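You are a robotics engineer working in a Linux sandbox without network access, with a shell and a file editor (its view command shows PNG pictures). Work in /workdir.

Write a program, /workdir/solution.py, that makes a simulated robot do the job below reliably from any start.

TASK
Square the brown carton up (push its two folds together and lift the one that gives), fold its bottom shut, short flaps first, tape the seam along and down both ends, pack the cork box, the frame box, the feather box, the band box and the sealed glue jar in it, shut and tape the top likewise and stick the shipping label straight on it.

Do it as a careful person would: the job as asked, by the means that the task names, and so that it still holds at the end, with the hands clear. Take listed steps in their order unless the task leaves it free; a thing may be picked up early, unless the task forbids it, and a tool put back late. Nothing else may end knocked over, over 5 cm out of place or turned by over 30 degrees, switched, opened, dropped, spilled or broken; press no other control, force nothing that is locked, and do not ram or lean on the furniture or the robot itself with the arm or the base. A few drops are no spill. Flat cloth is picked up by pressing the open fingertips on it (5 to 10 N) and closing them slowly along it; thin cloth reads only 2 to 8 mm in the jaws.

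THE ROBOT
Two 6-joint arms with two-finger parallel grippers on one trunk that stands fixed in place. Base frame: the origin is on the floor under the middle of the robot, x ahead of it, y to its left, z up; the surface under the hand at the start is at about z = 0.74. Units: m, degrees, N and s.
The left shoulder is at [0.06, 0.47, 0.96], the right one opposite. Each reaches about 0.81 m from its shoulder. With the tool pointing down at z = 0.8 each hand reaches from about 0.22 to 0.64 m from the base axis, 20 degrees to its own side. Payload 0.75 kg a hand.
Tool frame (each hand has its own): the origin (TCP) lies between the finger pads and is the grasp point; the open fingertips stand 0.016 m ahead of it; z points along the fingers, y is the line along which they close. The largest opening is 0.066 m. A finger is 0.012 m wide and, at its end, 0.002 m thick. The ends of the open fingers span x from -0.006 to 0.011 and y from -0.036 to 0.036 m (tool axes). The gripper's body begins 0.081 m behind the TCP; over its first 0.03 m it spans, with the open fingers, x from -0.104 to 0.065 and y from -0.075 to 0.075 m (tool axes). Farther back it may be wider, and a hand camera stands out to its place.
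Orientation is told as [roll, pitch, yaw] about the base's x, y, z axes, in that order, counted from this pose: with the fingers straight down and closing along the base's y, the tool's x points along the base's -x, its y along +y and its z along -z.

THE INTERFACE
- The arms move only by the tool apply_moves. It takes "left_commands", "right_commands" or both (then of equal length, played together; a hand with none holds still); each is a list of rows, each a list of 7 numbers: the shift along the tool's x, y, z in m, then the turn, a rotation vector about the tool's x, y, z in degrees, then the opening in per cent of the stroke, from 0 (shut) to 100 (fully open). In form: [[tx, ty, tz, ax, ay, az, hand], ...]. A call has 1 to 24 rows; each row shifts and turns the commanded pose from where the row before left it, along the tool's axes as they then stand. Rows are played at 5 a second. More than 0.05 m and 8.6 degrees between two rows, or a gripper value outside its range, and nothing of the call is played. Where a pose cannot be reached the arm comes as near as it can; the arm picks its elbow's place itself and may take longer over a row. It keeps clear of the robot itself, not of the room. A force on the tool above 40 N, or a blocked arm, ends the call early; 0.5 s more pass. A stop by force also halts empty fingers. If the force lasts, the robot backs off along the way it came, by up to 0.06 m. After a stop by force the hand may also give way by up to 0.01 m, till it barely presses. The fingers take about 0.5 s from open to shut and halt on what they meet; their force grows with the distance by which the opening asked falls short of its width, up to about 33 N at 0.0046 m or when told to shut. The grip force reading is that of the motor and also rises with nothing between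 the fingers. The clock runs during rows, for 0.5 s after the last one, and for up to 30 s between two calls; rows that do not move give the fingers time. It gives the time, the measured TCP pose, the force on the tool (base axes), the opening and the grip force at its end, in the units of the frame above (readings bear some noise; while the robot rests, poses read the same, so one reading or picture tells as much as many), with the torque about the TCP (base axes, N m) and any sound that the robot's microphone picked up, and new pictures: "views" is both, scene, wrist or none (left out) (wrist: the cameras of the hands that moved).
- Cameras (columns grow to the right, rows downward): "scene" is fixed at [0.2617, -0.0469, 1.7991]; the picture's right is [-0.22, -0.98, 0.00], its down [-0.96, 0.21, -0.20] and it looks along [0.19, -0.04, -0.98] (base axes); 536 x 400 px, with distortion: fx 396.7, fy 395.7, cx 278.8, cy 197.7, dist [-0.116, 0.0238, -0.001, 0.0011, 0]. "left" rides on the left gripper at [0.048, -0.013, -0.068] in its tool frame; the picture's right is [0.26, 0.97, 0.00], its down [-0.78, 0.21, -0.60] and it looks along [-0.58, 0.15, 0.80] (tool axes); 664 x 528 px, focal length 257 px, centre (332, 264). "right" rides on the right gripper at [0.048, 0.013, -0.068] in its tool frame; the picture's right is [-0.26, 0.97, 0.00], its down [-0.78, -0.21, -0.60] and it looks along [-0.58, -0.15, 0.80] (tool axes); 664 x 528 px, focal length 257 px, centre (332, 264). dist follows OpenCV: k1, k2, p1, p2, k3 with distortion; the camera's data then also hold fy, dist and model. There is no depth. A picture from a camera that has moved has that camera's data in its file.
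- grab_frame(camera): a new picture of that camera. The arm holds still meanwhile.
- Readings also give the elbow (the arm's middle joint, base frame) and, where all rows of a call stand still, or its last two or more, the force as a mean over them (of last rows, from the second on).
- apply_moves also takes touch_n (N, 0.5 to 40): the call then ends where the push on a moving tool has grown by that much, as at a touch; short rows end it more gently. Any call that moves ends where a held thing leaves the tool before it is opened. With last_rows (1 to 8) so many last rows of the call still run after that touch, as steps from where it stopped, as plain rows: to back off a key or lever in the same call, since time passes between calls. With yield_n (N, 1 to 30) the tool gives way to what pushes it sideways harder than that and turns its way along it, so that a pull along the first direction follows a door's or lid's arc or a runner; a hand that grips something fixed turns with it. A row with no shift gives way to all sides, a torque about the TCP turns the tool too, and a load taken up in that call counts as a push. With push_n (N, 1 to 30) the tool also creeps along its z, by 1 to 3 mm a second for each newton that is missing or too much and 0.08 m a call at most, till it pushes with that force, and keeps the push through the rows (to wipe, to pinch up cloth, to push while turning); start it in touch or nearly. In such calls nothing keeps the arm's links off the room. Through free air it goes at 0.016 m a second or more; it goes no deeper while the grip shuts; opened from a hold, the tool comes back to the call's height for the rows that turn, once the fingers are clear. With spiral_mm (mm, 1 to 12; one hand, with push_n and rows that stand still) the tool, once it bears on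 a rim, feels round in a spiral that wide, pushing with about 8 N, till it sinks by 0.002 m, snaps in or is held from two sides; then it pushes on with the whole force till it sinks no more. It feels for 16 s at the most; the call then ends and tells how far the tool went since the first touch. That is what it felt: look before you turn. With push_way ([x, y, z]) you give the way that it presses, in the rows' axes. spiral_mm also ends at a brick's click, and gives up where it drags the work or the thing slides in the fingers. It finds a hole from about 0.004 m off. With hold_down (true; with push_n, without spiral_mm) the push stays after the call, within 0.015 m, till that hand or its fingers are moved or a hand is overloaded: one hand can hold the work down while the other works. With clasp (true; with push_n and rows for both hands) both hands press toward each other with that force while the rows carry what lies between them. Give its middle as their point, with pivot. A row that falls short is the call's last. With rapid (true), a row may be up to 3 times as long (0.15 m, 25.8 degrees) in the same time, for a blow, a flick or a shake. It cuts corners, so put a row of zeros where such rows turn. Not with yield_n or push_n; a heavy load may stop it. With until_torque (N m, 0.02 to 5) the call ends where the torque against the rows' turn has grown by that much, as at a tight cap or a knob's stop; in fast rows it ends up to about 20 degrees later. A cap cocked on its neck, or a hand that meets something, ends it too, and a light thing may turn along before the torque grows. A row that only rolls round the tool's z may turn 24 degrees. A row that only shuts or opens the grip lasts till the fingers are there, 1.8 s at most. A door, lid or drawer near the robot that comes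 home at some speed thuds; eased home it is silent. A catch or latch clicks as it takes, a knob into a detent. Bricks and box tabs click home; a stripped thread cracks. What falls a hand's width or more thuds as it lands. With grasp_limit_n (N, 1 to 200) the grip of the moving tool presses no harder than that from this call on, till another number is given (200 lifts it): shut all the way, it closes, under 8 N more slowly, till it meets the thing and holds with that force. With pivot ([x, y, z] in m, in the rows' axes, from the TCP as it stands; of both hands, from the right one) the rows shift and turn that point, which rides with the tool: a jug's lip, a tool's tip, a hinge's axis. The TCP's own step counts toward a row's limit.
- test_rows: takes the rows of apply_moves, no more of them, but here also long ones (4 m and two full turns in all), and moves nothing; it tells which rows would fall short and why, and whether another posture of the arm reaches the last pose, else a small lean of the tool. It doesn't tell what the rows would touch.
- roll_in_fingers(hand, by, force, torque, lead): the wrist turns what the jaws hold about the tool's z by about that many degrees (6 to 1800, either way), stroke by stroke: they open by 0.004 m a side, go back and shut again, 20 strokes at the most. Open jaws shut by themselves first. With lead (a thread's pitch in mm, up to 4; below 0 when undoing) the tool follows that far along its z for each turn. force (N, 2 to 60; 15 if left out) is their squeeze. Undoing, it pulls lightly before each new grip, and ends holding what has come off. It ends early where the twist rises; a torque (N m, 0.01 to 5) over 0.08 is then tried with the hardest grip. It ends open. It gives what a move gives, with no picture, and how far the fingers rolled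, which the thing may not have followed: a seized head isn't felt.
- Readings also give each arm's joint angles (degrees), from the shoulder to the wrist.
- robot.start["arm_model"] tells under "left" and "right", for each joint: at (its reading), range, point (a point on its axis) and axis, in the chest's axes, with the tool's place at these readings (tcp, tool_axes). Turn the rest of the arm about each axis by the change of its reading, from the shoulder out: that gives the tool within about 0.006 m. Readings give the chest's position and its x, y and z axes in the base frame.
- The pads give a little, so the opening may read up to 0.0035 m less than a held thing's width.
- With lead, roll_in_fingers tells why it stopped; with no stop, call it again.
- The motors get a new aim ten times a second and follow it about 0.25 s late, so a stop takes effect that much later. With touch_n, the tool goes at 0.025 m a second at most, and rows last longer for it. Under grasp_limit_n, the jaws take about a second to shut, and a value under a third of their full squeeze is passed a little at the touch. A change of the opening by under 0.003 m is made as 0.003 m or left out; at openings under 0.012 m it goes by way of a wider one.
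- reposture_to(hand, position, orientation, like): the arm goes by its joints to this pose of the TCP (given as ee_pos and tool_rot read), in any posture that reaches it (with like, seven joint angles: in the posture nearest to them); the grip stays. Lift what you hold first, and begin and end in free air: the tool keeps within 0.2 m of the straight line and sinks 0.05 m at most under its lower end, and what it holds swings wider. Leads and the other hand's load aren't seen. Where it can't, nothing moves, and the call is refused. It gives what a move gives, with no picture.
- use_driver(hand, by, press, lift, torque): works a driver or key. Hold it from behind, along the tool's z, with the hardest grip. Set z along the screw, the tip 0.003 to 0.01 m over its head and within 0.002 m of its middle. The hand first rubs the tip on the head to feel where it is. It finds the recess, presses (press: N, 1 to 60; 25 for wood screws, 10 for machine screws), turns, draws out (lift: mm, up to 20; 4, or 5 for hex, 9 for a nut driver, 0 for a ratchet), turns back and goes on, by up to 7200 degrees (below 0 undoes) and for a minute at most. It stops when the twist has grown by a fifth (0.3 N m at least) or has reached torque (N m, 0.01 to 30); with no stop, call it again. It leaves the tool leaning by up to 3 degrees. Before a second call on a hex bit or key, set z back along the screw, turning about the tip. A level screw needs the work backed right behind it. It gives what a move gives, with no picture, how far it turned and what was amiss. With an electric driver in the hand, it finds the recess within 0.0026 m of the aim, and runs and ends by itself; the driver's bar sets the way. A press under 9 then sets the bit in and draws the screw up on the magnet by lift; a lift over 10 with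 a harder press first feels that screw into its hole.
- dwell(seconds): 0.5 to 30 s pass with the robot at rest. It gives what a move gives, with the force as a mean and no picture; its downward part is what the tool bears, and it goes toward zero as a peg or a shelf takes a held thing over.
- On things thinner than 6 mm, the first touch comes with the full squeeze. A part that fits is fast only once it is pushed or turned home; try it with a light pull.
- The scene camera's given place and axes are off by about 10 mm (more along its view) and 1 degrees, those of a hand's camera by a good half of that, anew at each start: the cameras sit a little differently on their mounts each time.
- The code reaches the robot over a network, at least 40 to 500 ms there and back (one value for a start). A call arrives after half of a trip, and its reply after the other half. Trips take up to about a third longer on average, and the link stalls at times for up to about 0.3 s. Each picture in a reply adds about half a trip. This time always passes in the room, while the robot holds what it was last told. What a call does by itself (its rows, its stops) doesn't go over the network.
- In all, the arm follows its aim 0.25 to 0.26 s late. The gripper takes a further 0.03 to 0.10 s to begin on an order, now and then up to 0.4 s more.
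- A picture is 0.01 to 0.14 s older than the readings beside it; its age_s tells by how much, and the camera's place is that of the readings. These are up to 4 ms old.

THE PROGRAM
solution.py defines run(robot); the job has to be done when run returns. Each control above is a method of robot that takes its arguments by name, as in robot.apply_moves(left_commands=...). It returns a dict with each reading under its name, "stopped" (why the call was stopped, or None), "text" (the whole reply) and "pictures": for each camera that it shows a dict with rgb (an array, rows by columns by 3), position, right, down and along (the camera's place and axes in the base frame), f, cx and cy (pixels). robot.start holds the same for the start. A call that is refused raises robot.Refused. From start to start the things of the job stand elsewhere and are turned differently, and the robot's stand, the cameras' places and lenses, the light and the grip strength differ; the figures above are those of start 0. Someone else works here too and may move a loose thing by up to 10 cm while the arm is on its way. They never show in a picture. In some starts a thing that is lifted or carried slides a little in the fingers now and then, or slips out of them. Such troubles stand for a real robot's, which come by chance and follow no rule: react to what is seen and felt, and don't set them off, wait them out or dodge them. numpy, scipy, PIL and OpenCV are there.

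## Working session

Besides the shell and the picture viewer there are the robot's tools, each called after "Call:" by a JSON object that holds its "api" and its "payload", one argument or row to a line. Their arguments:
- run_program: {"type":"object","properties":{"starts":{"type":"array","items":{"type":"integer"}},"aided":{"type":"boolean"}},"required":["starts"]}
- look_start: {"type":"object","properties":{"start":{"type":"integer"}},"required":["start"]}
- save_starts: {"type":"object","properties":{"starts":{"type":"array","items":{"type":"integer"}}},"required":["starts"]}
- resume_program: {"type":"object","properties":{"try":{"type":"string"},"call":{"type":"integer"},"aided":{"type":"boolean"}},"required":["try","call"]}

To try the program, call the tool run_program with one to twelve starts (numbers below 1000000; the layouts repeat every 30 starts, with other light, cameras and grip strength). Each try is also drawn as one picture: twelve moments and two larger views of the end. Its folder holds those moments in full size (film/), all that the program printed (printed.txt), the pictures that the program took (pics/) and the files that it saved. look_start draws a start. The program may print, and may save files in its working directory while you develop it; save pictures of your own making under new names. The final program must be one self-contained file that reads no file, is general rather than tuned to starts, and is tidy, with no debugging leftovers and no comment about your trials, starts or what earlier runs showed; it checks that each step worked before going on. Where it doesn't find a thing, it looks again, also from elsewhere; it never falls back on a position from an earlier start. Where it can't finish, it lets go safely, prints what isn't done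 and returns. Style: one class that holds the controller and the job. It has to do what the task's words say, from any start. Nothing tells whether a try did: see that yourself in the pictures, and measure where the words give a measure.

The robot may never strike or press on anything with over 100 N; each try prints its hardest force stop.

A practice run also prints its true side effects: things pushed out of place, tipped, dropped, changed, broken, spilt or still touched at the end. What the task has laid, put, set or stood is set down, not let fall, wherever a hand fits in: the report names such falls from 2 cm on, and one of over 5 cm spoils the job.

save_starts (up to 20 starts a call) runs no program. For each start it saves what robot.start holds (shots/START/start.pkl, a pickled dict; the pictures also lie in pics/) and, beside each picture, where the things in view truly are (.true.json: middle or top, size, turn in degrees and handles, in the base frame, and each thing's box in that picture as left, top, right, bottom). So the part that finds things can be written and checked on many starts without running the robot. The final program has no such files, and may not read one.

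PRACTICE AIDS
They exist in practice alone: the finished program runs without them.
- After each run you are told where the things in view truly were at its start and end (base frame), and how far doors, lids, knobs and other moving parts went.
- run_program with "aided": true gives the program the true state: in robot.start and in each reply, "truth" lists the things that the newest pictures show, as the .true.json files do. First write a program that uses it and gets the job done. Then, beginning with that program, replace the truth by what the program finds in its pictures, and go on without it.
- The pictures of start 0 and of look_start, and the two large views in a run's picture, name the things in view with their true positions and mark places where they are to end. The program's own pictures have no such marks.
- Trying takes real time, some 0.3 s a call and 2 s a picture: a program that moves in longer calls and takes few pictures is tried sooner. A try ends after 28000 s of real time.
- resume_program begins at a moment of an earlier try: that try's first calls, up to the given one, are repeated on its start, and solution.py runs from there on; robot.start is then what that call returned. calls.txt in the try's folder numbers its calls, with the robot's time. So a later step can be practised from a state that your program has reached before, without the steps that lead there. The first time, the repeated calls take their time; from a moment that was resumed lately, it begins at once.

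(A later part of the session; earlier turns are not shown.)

```bash
cd /workdir && wc -l src/*.py && cat src/74_shut.py | cut -c1-200
```

```text
    26 src/00_head.py
   154 src/10_geom.py
   189 src/20_shapes.py
   142 src/30_image.py
   346 src/40_motion.py
   247 src/50_vision.py
   152 src/60_goods.py
   160 src/70_setup.py
   139 src/72_stand.py
   263 src/74_shut.py
   136 src/76_pack.py
   102 src/78_label.py
    76 src/90_run.py
    92 src/dev.py
  2224 total

    # ------------------------------------------------------------------ folding an end shut

    def on_flap(self, k, fold, radius, attitude, along=0.0, beside=0.0):
        """Fingertips on the outside of a flap; the attitude is in the carton's frame."""
        spot = apply(flap_frame(self.bends[0], k, fold), (along, -BOARD / 2, radius))
        return self.place[CARTON] @ tip_at(spot, attitude, beside)

    def fold_short_flap(self, hand, opening):
        """Folds a short flap in and pinches it to its wall, so that it springs back no higher than level.

        The other hand holds its long flap; pushing close to that one keeps the walls from racking.
        """
        def at(inward, height, lean, tilt, roll):
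            spot = np.interp(inward, (0.027, 0.052), (0.065, 0.08 * sin(lean))), inward, height
            attitude = turn(X, max(tilt, 3 + 100 * min(height, 0.06))) @ turn(Y, 180 - lean) @ turn(Z, roll)
            return self.flap(k, 0) @ tip_at(spot, attitude, cos(roll) * STROKE / 2 * Y)

        def path(*hold):
            arc = [(0.06 * sin(fold), 0.06 * cos(fold)) for fold in range(-15, 61, 5)]
            down = np.linspace((0.052, 0.03), (0.048, -0.03 + 0.03 * sin(hold[1])), 10)
            return [at(*place, *hold) for place in ((-0.018, 0.1), (-0.017, 0.085), (-0.016, 0.07), *arc, *down)]

        k, other = SHORT_FLAP[hand], OTHER[hand]
        self.park(hand)
        self.take_flap(other, self.flap_grasp(other, 0.06, self.place[CARTON], []), STANDING)
        before, self.bends[1 + k] = self.bends[1 + k], 120
        hold = self.best(hand, itertools.product((20, 12, 28), (0, 7, 14), (0, 180)), lambda *hold: path(*hold)[::4],
                         lambda lean, tilt, roll: 0.3 * tilt, opening=STROKE)
        self.bends[1 + k] = before
        self.move(hand, path(*hold)[0], STROKE)
        self.see(CARTON, ('scene', hand), STANDING)
        *way, deep = path(*hold)
        self.play({hand: way[:13]})
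        self.trace('short')
        self.play({hand: [*way[13:], deep]})
        for gap in np.linspace(STROKE, opening, 4)[1:]:
            self.opening[hand] = gap
            self.go(hand, deep @ shift(cos(hold[2]) * (gap / 2 - 0.018) * Y), 0.003)
        self.wait(5)
        self.trace('pinch')
        self.opening[hand] = 0.05
        self.play({hand: [*line(self.goal(hand), deep, 0.008), *way[:-10:-1], at(0.052, 0.05, *hold),
                          at(0.052, 0.08, *hold)]})
        self.bends[1 + k] = 90
        self.leave_flap(other)
        views = self.look('scene', *HANDS)
        self.find(CARTON, views, STANDING)
        self.bends[1 + k] = self.see_fold(k, views)
        self.trace('fold %d' % self.bends[1 + k])

    def see_fold(self, k, views):
        """How far a short flap is folded: where its rim lies on the sharpest contrast."""
        half = WIDTH / 2 - 0.002
        rim = np.vstack([np.linspace((-half, -BOARD / 2, FLAP), (half, -BOARD / 2, FLAP), 40),
                         *(np.linspace((x, -BOARD / 2, 0.025), (x, -BOARD / 2, FLAP), 14) for x in (-half, half))])
        outward = 0.002 * np.repeat([Z, -X, X], [40, 14, 14], axis=0)
        screens = np.delete(self.place[CARTON] @ self.body(CARTON), 3 * k + 1, 0)
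        folds = np.arange(116)
        scores = np.zeros(len(folds))
        for (i, fold), view in itertools.product(enumerate(folds), views):
            points = apply(self.flap(k, fold), [rim - outward, rim + outward])
            pixels = project(view, points)
            inside, outside = sample(view['rgb'], pixels).astype(float)
            contrast = np.minimum(norm(inside - outside) / 40, 1) * sample(tinted(view, 'card'), pixels)[0]
            scores[i] += (contrast - 0.2)[in_sight(view, points[0], screens)].sum()
        scores = np.convolve(scores, np.hanning(9) / 4, 'same')
        return folds[scores.argmax()] if scores.max() > 30 else 0

    def fold_short_flaps(self):
        self.see(CARTON, ('scene', RIGHT), STANDING)
        for opening, hand in itertools.product((0.021, 0.018, 0.014), HANDS):
            if self.bends[1 + SHORT_FLAP[hand]] < 80:
                self.shift_carton()
                self.fold_short_flap(hand, opening)
        if self.bends[[2, 4]].min() < 75:
            raise RuntimeError('the short flaps do not stay down')

    def fold_long_flaps(self):
        """Each hand folds a long flap while the other one steadies the carton; the left one then holds both down."""
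        def left(fold, radius, along, side, outer=0):
            return self.on_flap(0, fold, radius, pointing(180, 57, 90 - 90 * side), along, outer * side * STROKE / 2 * Y)

        def right(fold, radius, side):
            return self.on_flap(2, fold, radius, pointing(-90, 52, 90 * side), 0, side * STROKE / 2 * Y)

        for _ in range(4):
            self.shift_carton()
            far, near = self.bends[1], self.bends[3] - 20
            a, = self.best(LEFT, zip((1, -1)), lambda side: [left(far, 0.11, 0, side), left(90, 0.044, 0.055, side, 1)],
                           skip=(CARTON, RIGHT))
            b, = self.best(RIGHT, zip((1, -1)), lambda side: [right(near, 0.062, side), right(90, 0.052, side)],
                           skip=(CARTON, LEFT))
            self.move(RIGHT, right(near, 0.062, b), STROKE)
            self.move(LEFT, left(far, 0.11, 0, a), 0.045)
            if self.see(CARTON, spread=STANDING) < 0.01:
                break
        self.go(LEFT, left(self.bends[1], 0.05, 0, a), 0.015)
        self.go(LEFT, left(0, 0.03, 0, a), 0.006)
        self.grip(LEFT, 0)
        self.play({RIGHT: [right(fold, np.interp(fold, (30, 90), (0.062, 0.052)), b)
                           for fold in np.linspace(near, 90, 24)]})
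        self.press(RIGHT, -10 * Z - 3 * self.place[CARTON][:3, 1])
        self.trace('near')
        self.grip(LEFT, 0.026)
        self.go(LEFT, left(0, 0.05, 0.055, a), 0.015)
        self.opening[LEFT] = STROKE
        self.go(LEFT, left(-5, 0.062, 0.055, a, 1), 0.01)
        self.play({LEFT: [left(fold, np.interp(fold, (40, 90), (0.062, 0.044)), 0.055, a, 1)
                          for fold in np.linspace(-5, 90, 22)]})
        self.press(LEFT, -18 * Z)
        self.bends[1:5] = 90
        self.press(RIGHT, 0 * Z)
        self.go_by(RIGHT, 0.05 * (Z + self.place[CARTON][:3, 1]))
        self.see(CARTON, spread=STANDING)
        if self.tool(LEFT)[2, 3] - self.goal(LEFT)[2, 3] > 0.008:
            raise RuntimeError('the long flaps do not go down')
        self.bends[1:5] = 90

    # ------------------------------------------------------------------ taping

    def gun_twist(self, pose, grasp):
        """The least turn of the lying gun about its handle with which the right wrist can hold it."""
        def twisted(angle):
            return shift(grasp[:3, 3]) @ turn(Z, angle) @ shift(-grasp[:3, 3])

        return twisted(*self.best(RIGHT, zip(range(-12, 13, 3)),
                                  lambda angle: [raised(pose @ twisted(angle) @ grasp, up) for up in (0, 0.035, 0.07)],
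                                  lambda angle: 0.6 * abs(angle), opening=STROKE, skip=[GUN], enough=8))

    def take_gun(self):
        """Takes the gun up with its nose on the table at first: held level, its weight twists it in the fingers."""
        def rise(swing, drag):
            poses = [lying @ shift(NOSE - drag * part * X) @ turn(Z, swing * part) @ turn(Y, 40 * part)
                     @ shift(-NOSE) @ GUN_GRASP for part in np.linspace(0, 1, 14)]
            return poses + line(poses[-1], raised(poses[-1], 0.05), count=5)

        for _ in range(5):
            if self.pick(RIGHT, GUN, self.gun_twist(self.place[GUN], GUN_GRASP) @ GUN_GRASP, 0.022, 200):
                break
        else:
            raise RuntimeError('the tape gun cannot be picked up')
        if self.gun_rest is None:
            self.gun_rest = self.place[GUN]
        self.held[RIGHT] = GUN, np.linalg.inv(GUN_GRASP)
        lying = self.goal(RIGHT) @ np.linalg.inv(GUN_GRASP)
        way = self.best(RIGHT, itertools.product((0, 12, -12, 24, -24), (0.04, 0.1)), lambda *way: rise(*way)[3:],
                        lambda swing, drag: 0.1 * abs(swing) + 30 * drag, skip=[TABLE])
        self.play({RIGHT: rise(*way)})

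    def put_gun_back(self):
        self.put(RIGHT, self.gun_rest @ self.gun_twist(self.gun_rest, np.linalg.inv(self.held[RIGHT][1])))
        self.gun_rest = None

    def roller_at(self, along, height, lean):
        """The tool pose that has the roller over the seam, at a height above the shut end."""
        gun = shift((along, 0, FACE + height)) @ turn(Y, 90 + lean) @ turn(X, -90)
        return self.holding_at(RIGHT, self.place[CARTON] @ gun)

    def hold_top(self, along, across, azimuths, opening=0.0):
        """The left hand bears on the shut carton, pointing the first of some ways if it can."""
        def pose(azimuth, slope):
            return self.place[CARTON] @ tip_at((along, across, FACE), pointing(azimuth, slope))

        target = pose(*self.best(LEFT, itertools.product(azimuths, (45, 55)), lambda *hold: [pose(*hold)],
                                 lambda azimuth, slope: 0.2 * (abs(azimuth - azimuths[0]) + slope), opening=opening))
        self.move(LEFT, raised(target, 0.025 + opening / 2), opening)
        self.go(LEFT, target, 0.005)
        self.press(LEFT, -20 * Z)

    def press_tape(self, force):
        """Presses the roller on, harder till the tape is heard to take; tells whether it was."""
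        self.sounds = ''
        for gain in (1, 1.25, 1.5):
            if 'rip' not in self.sounds:
                self.press(RIGHT, gain * force, 10)
        return 'rip' in self.sounds

    def lay_tape(self):
        """Rolls one strip up the far end wall, along the seam and down the near end wall, and cuts it."""
        wall = END + ROLLER
        for lean in (-5, 10, -15):
            self.move(RIGHT, self.roller_at(-wall - 0.025, 0.03, lean))
            self.check_grip(RIGHT, 'scene', RIGHT)
            self.see(CARTON)
            along, across = self.place[CARTON][:3, :2].T
            self.touch(RIGHT, self.roller_at(-wall, -0.044, -15), along)
            self.trace('wall', GUN)
            if self.press_tape(12 * along):
                break
            self.go(RIGHT, self.roller_at(-wall - 0.025, -0.044, -15), 0.005, force=0 * Z)
        else:
            raise RuntimeError('the tape does not take on the end wall')
        self.go(RIGHT, self.roller_at(-wall, -0.002, -15), 0.003)
        self.go(RIGHT, self.roller_at(-wall, 0.004, -15), 0.0015, force=0 * Z)
        for place in ((-wall, 0.025, 0), (-0.097, 0.022, 6), (-0.097, ROLLER, 6)):
            self.go(RIGHT, self.roller_at(*place), 0.004)
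        self.press_tape(-16 * Z)
        self.go(RIGHT, self.roller_at(-0.04, ROLLER, 6), 0.005)
        self.trace('top', GUN)
        self.press(LEFT, 0 * Z)
        self.go_by(LEFT, 0.03 * (Z + along))
        self.go_by(LEFT, -0.2 * across)
        self.go(RIGHT, self.roller_at(0.08, ROLLER, 10), 0.006)
        self.hold_top(0, -0.066, (125, 140, 110))
        self.trace('edge')
        self.go(RIGHT, self.roller_at(0.101, ROLLER, 10), 0.003, force=-9 * Z)
        self.press(RIGHT, 0 * Z)
        self.play({RIGHT: [self.roller_at(*place) for place in
                           np.linspace((0.101, ROLLER + 0.002, 10), (wall + 0.012, ROLLER + 0.005, 61), 15)]})
        self.go(RIGHT, self.roller_at(wall + 0.008, -0.007, 61), 0.004)
        self.trim(RIGHT)
        self.go(RIGHT, self.roller_at(wall, -0.008, 61), 0.003)
        self.press_tape(-10 * along)
        self.trace('near', GUN)
        self.go(RIGHT, self.roller_at(wall, -0.049, 61), 0.003)
        self.sounds = ''
        for lean in range(44, 15, -4):
            if 'snap' not in self.sounds:
                self.go(RIGHT, self.roller_at(wall, -0.049, lean), swing=3)
        self.go(RIGHT, shift(0.03 * along) @ self.goal(RIGHT), 0.015, force=0 * Z)
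        self.go_by(RIGHT, 0.08 * Z)

    def taped_share(self, views, start, end):
        """The share of a stretch of the seam, carried on down the end walls, that is redder than the card beside it."""
        along, across = np.meshgrid(np.arange(start, end, 0.002), np.outer((0.007, 0.012, 0.034, 0.039), (1, -1)))
        spots = np.stack([np.clip(along, -END, END), across, FACE - np.maximum(np.abs(along) - END, 0)], -1)
        outward = self.place[CARTON][:3, :3] @ (Z if start * end < 0 else np.sign(end) * X)
        points, votes = apply(self.place[CARTON], spots), [False]
        for view in views:
            seen = in_sight(view, points.reshape(-1, 3), self.obstacles([CARTON])).reshape(along.shape)
            seen &= unit(view['pose'][:3, 3] - points) @ outward > 0.35
            hue = sample(hsv(view), project(view, points))[..., 0]
            votes += list(cv2.blur(hue[4:] - hue[:4], (3, 1)).mean(0)[seen.all(0)] > 2)
        return np.mean(votes)

    def inspect_tape(self):
        """Checks that the flaps stay shut and that the tape runs along the seam and down both ends."""
        for hand, side in SIDE.items():
            self.aim_camera(hand, apply(self.place[CARTON], (side * END, 0, 0.03)), WORK_YAW - 90 - 90 * side, 40)
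        views = self.look('scene', *HANDS)
        if not self.find(CARTON, views, STANDING):
            raise RuntimeError('the flaps do not stay shut')
        stretches = ((-END - 0.034, -END - 0.008), (-END, END), (END + 0.008, END + 0.034))
        shares = [self.taped_share(views, *stretch) for stretch in stretches]
        self.trace('tape %s %s' % (np.round(shares, 2), self.bends.round()))
        self.bends[1:5] = 90
        if min(shares) < 0.6:
            raise RuntimeError('the tape does not run all the way')

    def seal(self):
        """Folds the long flaps down and tapes the seam."""
        if self.bends[[1, 3]].min() < 40:
            self.fold_long_flaps()
        else:
            self.bends[1:5] = 90
            self.hold_top(0.055, 0, (180, 165, 150), STROKE)
        self.take_gun()
        self.lay_tape()
        self.stand_back(LEFT)
        self.put_gun_back()
        self.inspect_tape()
```

```bash
cd /workdir && cat src/40_motion.py | cut -c1-200
```

```text
class CartonPacker:
    """Drives both arms, keeps track of the things on the table and does the job."""

    def __init__(self, robot):
        self.robot = robot
        self.reply = robot.start
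        self.random = np.random.default_rng(0)
        # What the calibration finds.
        self.offset = {hand: np.zeros(6) for hand in HANDS}
        self.base = {hand: np.eye(4) for hand in HANDS}
        self.mount = {camera: np.eye(4) for camera in (*HANDS, 'scene')}
        self.gains = {camera: np.ones(3) / 255 for camera in self.mount}
        # What each arm has been told.
        self.sent = {hand: self.read_pose(hand) for hand in HANDS}
        self.aim = {hand: self.joints(hand) for hand in HANDS}
        self.drift, self.strain, self.bias = ({hand: np.zeros(6) for hand in HANDS} for _ in range(3))
        self.force = {hand: np.zeros(3) for hand in HANDS}
        self.opening = {hand: STROKE for hand in HANDS}
        self.sounds = ''
        # The room.
        self.table = 0.74
        self.edges = vec(0.2, 0.3)
        self.fixtures = [block((0, 0, 0.796), (0.36, 1.2, 0.062))]
        self.unknown = [block((0.6, 0, 0.8), (0.8, 2, 0.12)), block((0.85, 0, 0.9), (0.34, 2, 0.3))]
        self.place = {}
        self.held = {}
        self.bends = np.r_[2.0, np.zeros(8)]
        self.size = {name: size for name, (_, size) in GOODS.items()}
        self.packed = []
        self.gun_rest = None

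    # ------------------------------------------------------------------ readings

    def read_pose(self, hand):
        pose = shift(self.reply[hand + '_ee_pos'])
        pose[:3, :3] = Rotation.from_euler('xyz', self.reply[hand + '_tool_rot'], degrees=True).as_matrix()
        return pose @ turn(Y, 180)

    def joints(self, hand):
        """True joint angles; the pose reading is finer than the joint readings wherever the two agree."""
        coarse = np.delete(np.array(self.reply[hand + '_joint angles'], float), 2)
        fine = inverse(hand, self.read_pose(hand), 1 if coarse[4] > 0 else -1)
        return (fine if np.abs(fine - coarse).max() < 1 else coarse) + self.offset[hand]

    def tool(self, hand):
        """Where the tool truly is."""
        return self.base[hand] @ forward(hand, self.joints(hand))[0]

    def goal(self, hand):
        """Where the tool is meant to be."""
        return self.base[hand] @ forward(hand, self.aim[hand])[0]

    def posture(self, hand, poses, bend=None):
        return inverse(hand, np.linalg.inv(self.base[hand]) @ poses, bend or np.sign(self.aim[hand][4]))

    def gap(self, hand):
        return self.reply[hand + '_grip_width']

    # ------------------------------------------------------------------ moving

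    def command(self, hand, q, force):
        """The pose to send for the joints to rest at q with a force, despite their give and their friction."""
        tool, _, wrist = forward(hand, q)
        name, grip = self.held.get(hand, (None, None))
        lever = tool[:3, :3] @ (grip[:3, 3] if name == GUN else FINGERTIP)
        wrench = np.r_[force, np.cross(lever, force)]
        if name == GUN:
            wrench += 3 * np.r_[Z, np.cross(0.36 * lever, Z)]
        strain = jacobian(hand, q).T @ wrench / STIFFNESS + self.bias[hand]
        travel = q - self.aim[hand] + strain - self.strain[hand]
        self.aim[hand], self.strain[hand] = q, strain
        self.drift[hand] = np.clip(self.drift[hand] + travel / 0.15, -1, 1)
        stretch = norm(((wrist + tool[:3, 3]) / 2 - shoulder(hand))[:2]) - 0.4
        sag = vec(-0.2, -0.1 + 2.7 * stretch, 0.25, 0.55, 0.1, -0.2)
        friction = vec(0.1, 0.9 + 1.8 * stretch + 0.15 * (name == GUN), 0.35, 0.3, 0.35, 0.15)
        return forward(hand, q - self.offset[hand] + friction * self.drift[hand] - sag + strain)[0]

    def play(self, paths, forces=None, **options):
        """Leads hands through poses, five a second, with `forces` as their last push or one for each pose."""
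        count = max(map(len, paths.values()))
        postures = {hand: self.posture(hand, np.array([*path] + [path[-1]] * (count - len(path))))
                    for hand, path in paths.items()}
        for hand, q in postures.items():
            jump = np.abs(np.diff([self.aim[hand], *q], axis=0)).max()
            if not (((q > LIMITS[0] - 3) & (q < LIMITS[1] + 3)).all() and jump < 90):
                raise RuntimeError(f'the {hand} arm cannot reach')
        pushes = {hand: (forces or {}).get(hand, self.force[hand]) for hand in paths}
        pushes = {hand: push if push.ndim > 1 else np.linspace(self.force[hand], push, count + 1)[1:]
                  for hand, push in pushes.items()}
        rows = [{hand: self.sent[hand] for hand in paths}]
        for k in range(count):
            swing = max(np.abs(postures[hand][k] - self.aim[hand]).max() for hand in paths)
            last, poses = rows[-1], {hand: self.command(hand, postures[hand][k], pushes[hand][k]) for hand in paths}
            parts = max(int(swing / 13) + 1, *(len(line(last[hand], poses[hand], 0.045, 8)) for hand in paths))
            rows += [dict(zip(paths, row)) for row in zip(*(line(last[h], poses[h], count=parts) for h in paths))]
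        self.force.update({hand: push[-1] for hand, push in pushes.items()})
        self.send(rows[1:], **options)

    def send(self, rows, **options):
        """Sends poses as relative rows, in as many calls as it takes."""
        while rows:
            commands = {hand + '_commands': [] for hand in rows[0]}
            for row in rows[:24]:
                for hand, pose in row.items():
                    step = [*between(self.sent[hand], pose), 100 * min(self.opening[hand] / STROKE, 1)]
                    commands[hand + '_commands'].append([float(value) for value in step])
                    self.sent[hand] = pose
            self.reply = self.robot.apply_moves(**commands, **options)
            self.sounds += ' '.join(re.findall(r'heard:.*', self.reply['text']))
            stopped, last = self.reply['stopped'], re.search(r'row (\d+)', self.reply['text'])
            played = min(int(last[1]) if last else 24, len(rows))
            if stopped:
                self.sent = {hand: self.read_pose(hand) for hand in HANDS}
                if 'held thing' not in stopped or any(map(self.has_lost, HANDS)):
                    self.forget_aims()
                    raise RuntimeError(f'a move ended early ({stopped})')
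                # A flap that slides off the fingers is reported as a thing let go: carry on from there.
                onward = [line(self.sent[hand], pose, count=4) for hand, pose in rows[played - 1].items()]
                rows[played:played] = [dict(zip(rows[0], poses)) for poses in zip(*onward)]
            elif 'out of reach' in self.reply['text']:
                self.sent.update(rows[played - 1])
                self.forget_aims()
                raise RuntimeError('a pose is out of reach')
            rows = rows[played if stopped else 24:]

    def forget_aims(self):
        """Takes the arms as they stand."""
        for hand in HANDS:
            self.aim[hand], self.force[hand] = self.joints(hand), np.zeros(3)
            self.drift[hand], self.strain[hand], self.bias[hand] = np.zeros((3, 6))

    def clamped(self, hand):
        """Whether a hand that is told to shut has something between its fingers."""
        return self.opening[hand] == 0 and self.gap(hand) > 0.0006

    def has_lost(self, hand):
        name = self.held.get(hand, (None,))[0]
        return name is not None and self.gap(hand) < {LABEL: -1, CARTON: 0.0006}.get(name, 0.012)

    def go(self, hand, target, pace=0.03, swing=7.0, force=None):
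        start = self.goal(hand)
        self.play({hand: eased(start, line(start, target, pace, swing))}, None if force is None else {hand: force})

    def go_by(self, hand, offset, pace=0.03):
        self.go(hand, shift(offset) @ self.goal(hand), pace)

    def go_both(self, targets, pace=0.02, swing=6.0, forces=None):
        count = max(len(line(self.goal(hand), pose, pace, swing)) for hand, pose in targets.items())
        self.play({hand: line(self.goal(hand), pose, count=count) for hand, pose in targets.items()}, forces)

    def press(self, hand, force, rows=5):
        self.play({hand: [self.goal(hand)] * rows}, {hand: force})

    def grip(self, hand, opening, **options):
        self.opening[hand] = opening
        self.play({hand: [self.goal(hand)] * 3}, **options)

    def trim(self, *hands):
        """Makes up for what free arms stand off their aims."""
        for hand in hands:
            self.bias[hand] = np.clip(self.bias[hand] + self.aim[hand] - self.joints(hand), -2.5, 2.5)
        self.play({hand: [self.goal(hand)] * 2 for hand in hands})

    def wait(self, seconds):
        self.reply = self.robot.dwell(seconds=seconds)

    # ------------------------------------------------------------------ keeping clear

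    def pose_of(self, name):
        for hand, (held, grip) in self.held.items():
            if held == name:
                return self.tool(hand) @ grip
        return self.place[name]

    def holds(self, name):
        return any(held == name for held, _ in self.held.values())

    def parts(self, name, bends=None):
        """A thing's boxes by their colour, in its own frame."""
        if name == CARTON:
            return {'card': carton_panels(self.bends if bends is None else bends)}
        return {'white': drooping_label()} if name == LABEL and self.holds(LABEL) else SHAPES[name]

    def body(self, name):
        return np.concatenate(list(self.parts(name).values()))

    def obstacles(self, skip=()):
        """The boxes of all that stands in the room, the carton's last."""
        names = sorted((name for name in self.place if name not in (*skip, *self.packed)), key=CARTON.__eq__)
        return np.concatenate([self.fixtures + self.unknown, *(self.pose_of(name) @ self.body(name) for name in names)])

    def carried(self, hand, opening=None):
        """Spheres round a hand and what it holds, in the tool's frame."""
        spheres = hand_spheres(self.opening[hand] if opening is None else opening)
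        if hand in self.held:
            name, grip = self.held[hand]
            points = wireframe(grip @ self.body(name))
            spheres = np.vstack([spheres, np.c_[points, np.full(len(points), 0.002)]])
        return spheres

    def gauge(self, hand, opening=None, skip=(), working=False):
        """A function that gives, for postures, the room to each obstacle, the table, the other arm and the shoulder.

        The fingers of a working hand may touch the table and the carton.
        """
        other = OTHER[hand]
        skip = [*skip, *(name for name, _ in self.held.values())]
        boxes, carried = self.obstacles(skip), self.carried(hand, opening)
        touchable = slice(len(self.obstacles([*skip, CARTON])), -2)
        (others,), other_radii = arm_spheres(other, self.aim[other][None], self.carried(other))

        def room(q):
            centres, radii = arm_spheres(hand, q, carried)
            squares = (centres ** 2).sum(-1)[..., None] + (others ** 2).sum(-1) - 2 * centres @ others.T
            apart = (np.sqrt(np.abs(squares)) - other_radii).min(-1) + (1 if other in skip else -0.008)
            above = centres[..., 2] - self.table + (TABLE in skip)
            own = norm((centres - shoulder(hand))[..., :2]) - 0.11 + (np.arange(len(radii)) >= len(carried))
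            gaps = np.dstack([distance(centres, boxes), above, apart, own]) - radii[:, None]
            gaps[:, :FINGER_SPHERES, touchable] += working
            return gaps.min(1)
        return room

    def margins(self, hand, poses, skip):
        """The margin (degrees or millimetres) with which an open hand can come down on each of many poses."""
        q = self.posture(hand, np.array([raised(poses, height) for height in np.linspace(0, 0.07, 4)]), 1)
        margins, room = np.minimum(leeway(q).min(0), 20), self.gauge(hand, STROKE, skip, working=True)
        for k in zip(*np.nonzero(margins > 0)):
            margins[k] = min(margins[k], 1000 * room(q[(slice(None), *k)]).min())
        return margins

    def choose(self, hand, paths, costs=0.0, opening=None, skip=(), bend=1, enough=14):
        """Index and margin (degrees or millimetres) of the path that is easiest to reach and keeps clearest."""
        q = self.posture(hand, np.array(paths), bend)
        jumps = np.abs(np.diff(q, axis=1, prepend=q[:, :1])).max((1, 2))
        margins = np.where(jumps > 150, -99, np.minimum(leeway(q).min(1), enough))
        room, checked = self.gauge(hand, opening, skip, working=True), margins <= -99
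        while True:
            k = np.argmax(np.minimum(margins, 10 * margins - 45) - costs)
            if checked[k]:
                return k, margins[k]
            margins[k], checked[k] = min(margins[k], 1000 * room(q[k]).min()), True

    def best(self, hand, options, path, cost=None, **settings):
        """The option, a tuple of arguments for `path` and `cost`, whose path suits a hand best."""
        options = list(options)
        costs = np.array([cost(*option) if cost else 0 for option in options])
        k, margin = self.choose(hand, [path(*option) for option in options], costs, **settings)
        if margin < -4:
            raise RuntimeError(f'the {hand} hand has no room to work')
        return options[k]

    def route(self, hand, end):
        """Postures through which the arm gets to `end` with room to spare."""
        start, room = self.aim[hand], self.gauge(hand)
        ends = np.array([start, end])
        tight, tools = room(ends), forward(hand, ends)[0][:, :3, 3]

        def free(a, b):
            q = np.linspace(a, b, int(np.abs((b - a) * (1, 1, 1, 0.4, 0.5, 0.4)).max() / 2) + 2)
            away = norm(forward(hand, q)[0][:, None, :3, 3] - tools)
            need = np.minimum((tight - 0.003 + 0.12 * np.maximum(away[..., None] - 0.03, 0)).min(1), 0.03)
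            return all((room(q[k::4]) > need[k::4]).all() for k in range(min(4, len(q))))

        if free(start, end):
            return [end]
        trees = [[[start]], [[end]]]
        for k in range(500):
            spread = vec(12, 10, 12, 15, 15, 20) * (0.5 + k / 100)
            via = start + (end - start) * self.random.choice([0, 0.5, 1]) + self.random.normal(size=6) * spread
            via[1] -= spread[1]
            if leeway(via) < 4 or via[4] * start[4] < 0 or room(via[None]).min() < min(0.02, tight.min()):
                continue
            links = [next((branch + [via] for branch in tree[:1] + tree[:0:-1][:3] if free(branch[-1], via)), None)
                     for tree in trees]
            if all(links):
                return links[0][1:] + links[1][-2::-1]
            for tree, link in zip(trees, links):
                if link:
                    tree.append(link)
        raise RuntimeError(f'the {hand} arm finds no free way')

    def reposture(self, hand, q):
        """Sends an arm to a posture by its joints; its rows then count from there."""
        read = q - self.offset[hand]
        pose = forward(hand, read)[0]
        angles = Rotation.from_matrix((pose @ turn(Y, 180))[:3, :3]).as_euler('xyz', degrees=True)
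        self.reply = self.robot.reposture_to(hand=hand, position=pose[:3, 3].tolist(), orientation=angles.tolist(),
                                             like=np.insert(read, 2, 0).tolist())
        self.sent[hand], self.aim[hand] = self.read_pose(hand), q

    def travel(self, hand, end):
        """Takes an arm through free air to a posture."""
        self.bias[hand] = np.zeros(6)
        if end[4] * self.aim[hand][4] < 0:
            aloft = vec(10, -20, 95, 0, -25 * np.sign(end[4]), 0)
            self.travel(hand, aloft)
            self.reposture(hand, aloft * (1, 1, 1, 1, -1, 1))
        path, start = [], self.aim[hand]
        pace = 0.025 if hand in self.held else 0.038
        for stop in self.route(hand, end):
            poses = forward(hand, np.linspace(start, stop, 11))[0]
            steps = np.array([between(a, b) for a, b in zip(poses, poses[1:])]) * 10
            count = max(norm(steps[:, :3]).max() / pace, norm(steps[:, 3:]).max() / 7, np.abs(stop - start).max() / 12)
            poses = self.base[hand] @ forward(hand, np.linspace(start, stop, int(count) + 2))[0]
            path, start = path + eased(poses[0], poses[1:]), stop
        self.play({hand: path})

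    def move(self, hand, target, opening=None, bend=1):
        """Takes a tool through free air to a pose."""
        end = self.posture(hand, target, bend)
        if leeway(end) < -3:
            raise RuntimeError(f'the {hand} arm cannot reach')
        if opening is not None:
            self.opening[hand] = opening
        self.travel(hand, end)

    def park(self, *hands):
        for hand in hands:
            rest = shift((0.3, 0.6 * SIDE[hand], 1.05)) @ pointing(0, 90)
            if norm(between(self.goal(hand), rest)) > 0.01:
                self.move(hand, rest)

    def withdraw(self, hand):
        """Draws a hand away from whatever it is close to, along the clearest way."""
        if self.force[hand].any():
            self.press(hand, 0 * Z)
        room = self.gauge(hand)
        for _ in range(4):
            if room(self.aim[hand][None]).min() > 0.015:
                return
            tool, options = self.goal(hand), []
            slants = [unit(heading(azimuth) + rise * Z) for azimuth in range(0, 360, 30) for rise in (0.1, 1)]
            for way in (Z, -tool[:3, 2], *slants):
                path = line(tool, shift(0.05 * way) @ tool, 0.008)
                q = self.posture(hand, np.array(path))
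                if leeway(q).min() > min(leeway(self.aim[hand]), 3) - 1:
                    options.append((np.minimum(room(q).min(1), 0.02).mean() + 0.006 * way[2], path))
            if options:
                self.play({hand: max(options, key=first)[1]})

    def stand_back(self, *hands):
        for hand in hands:
            self.withdraw(hand)
        self.park(*hands)
```

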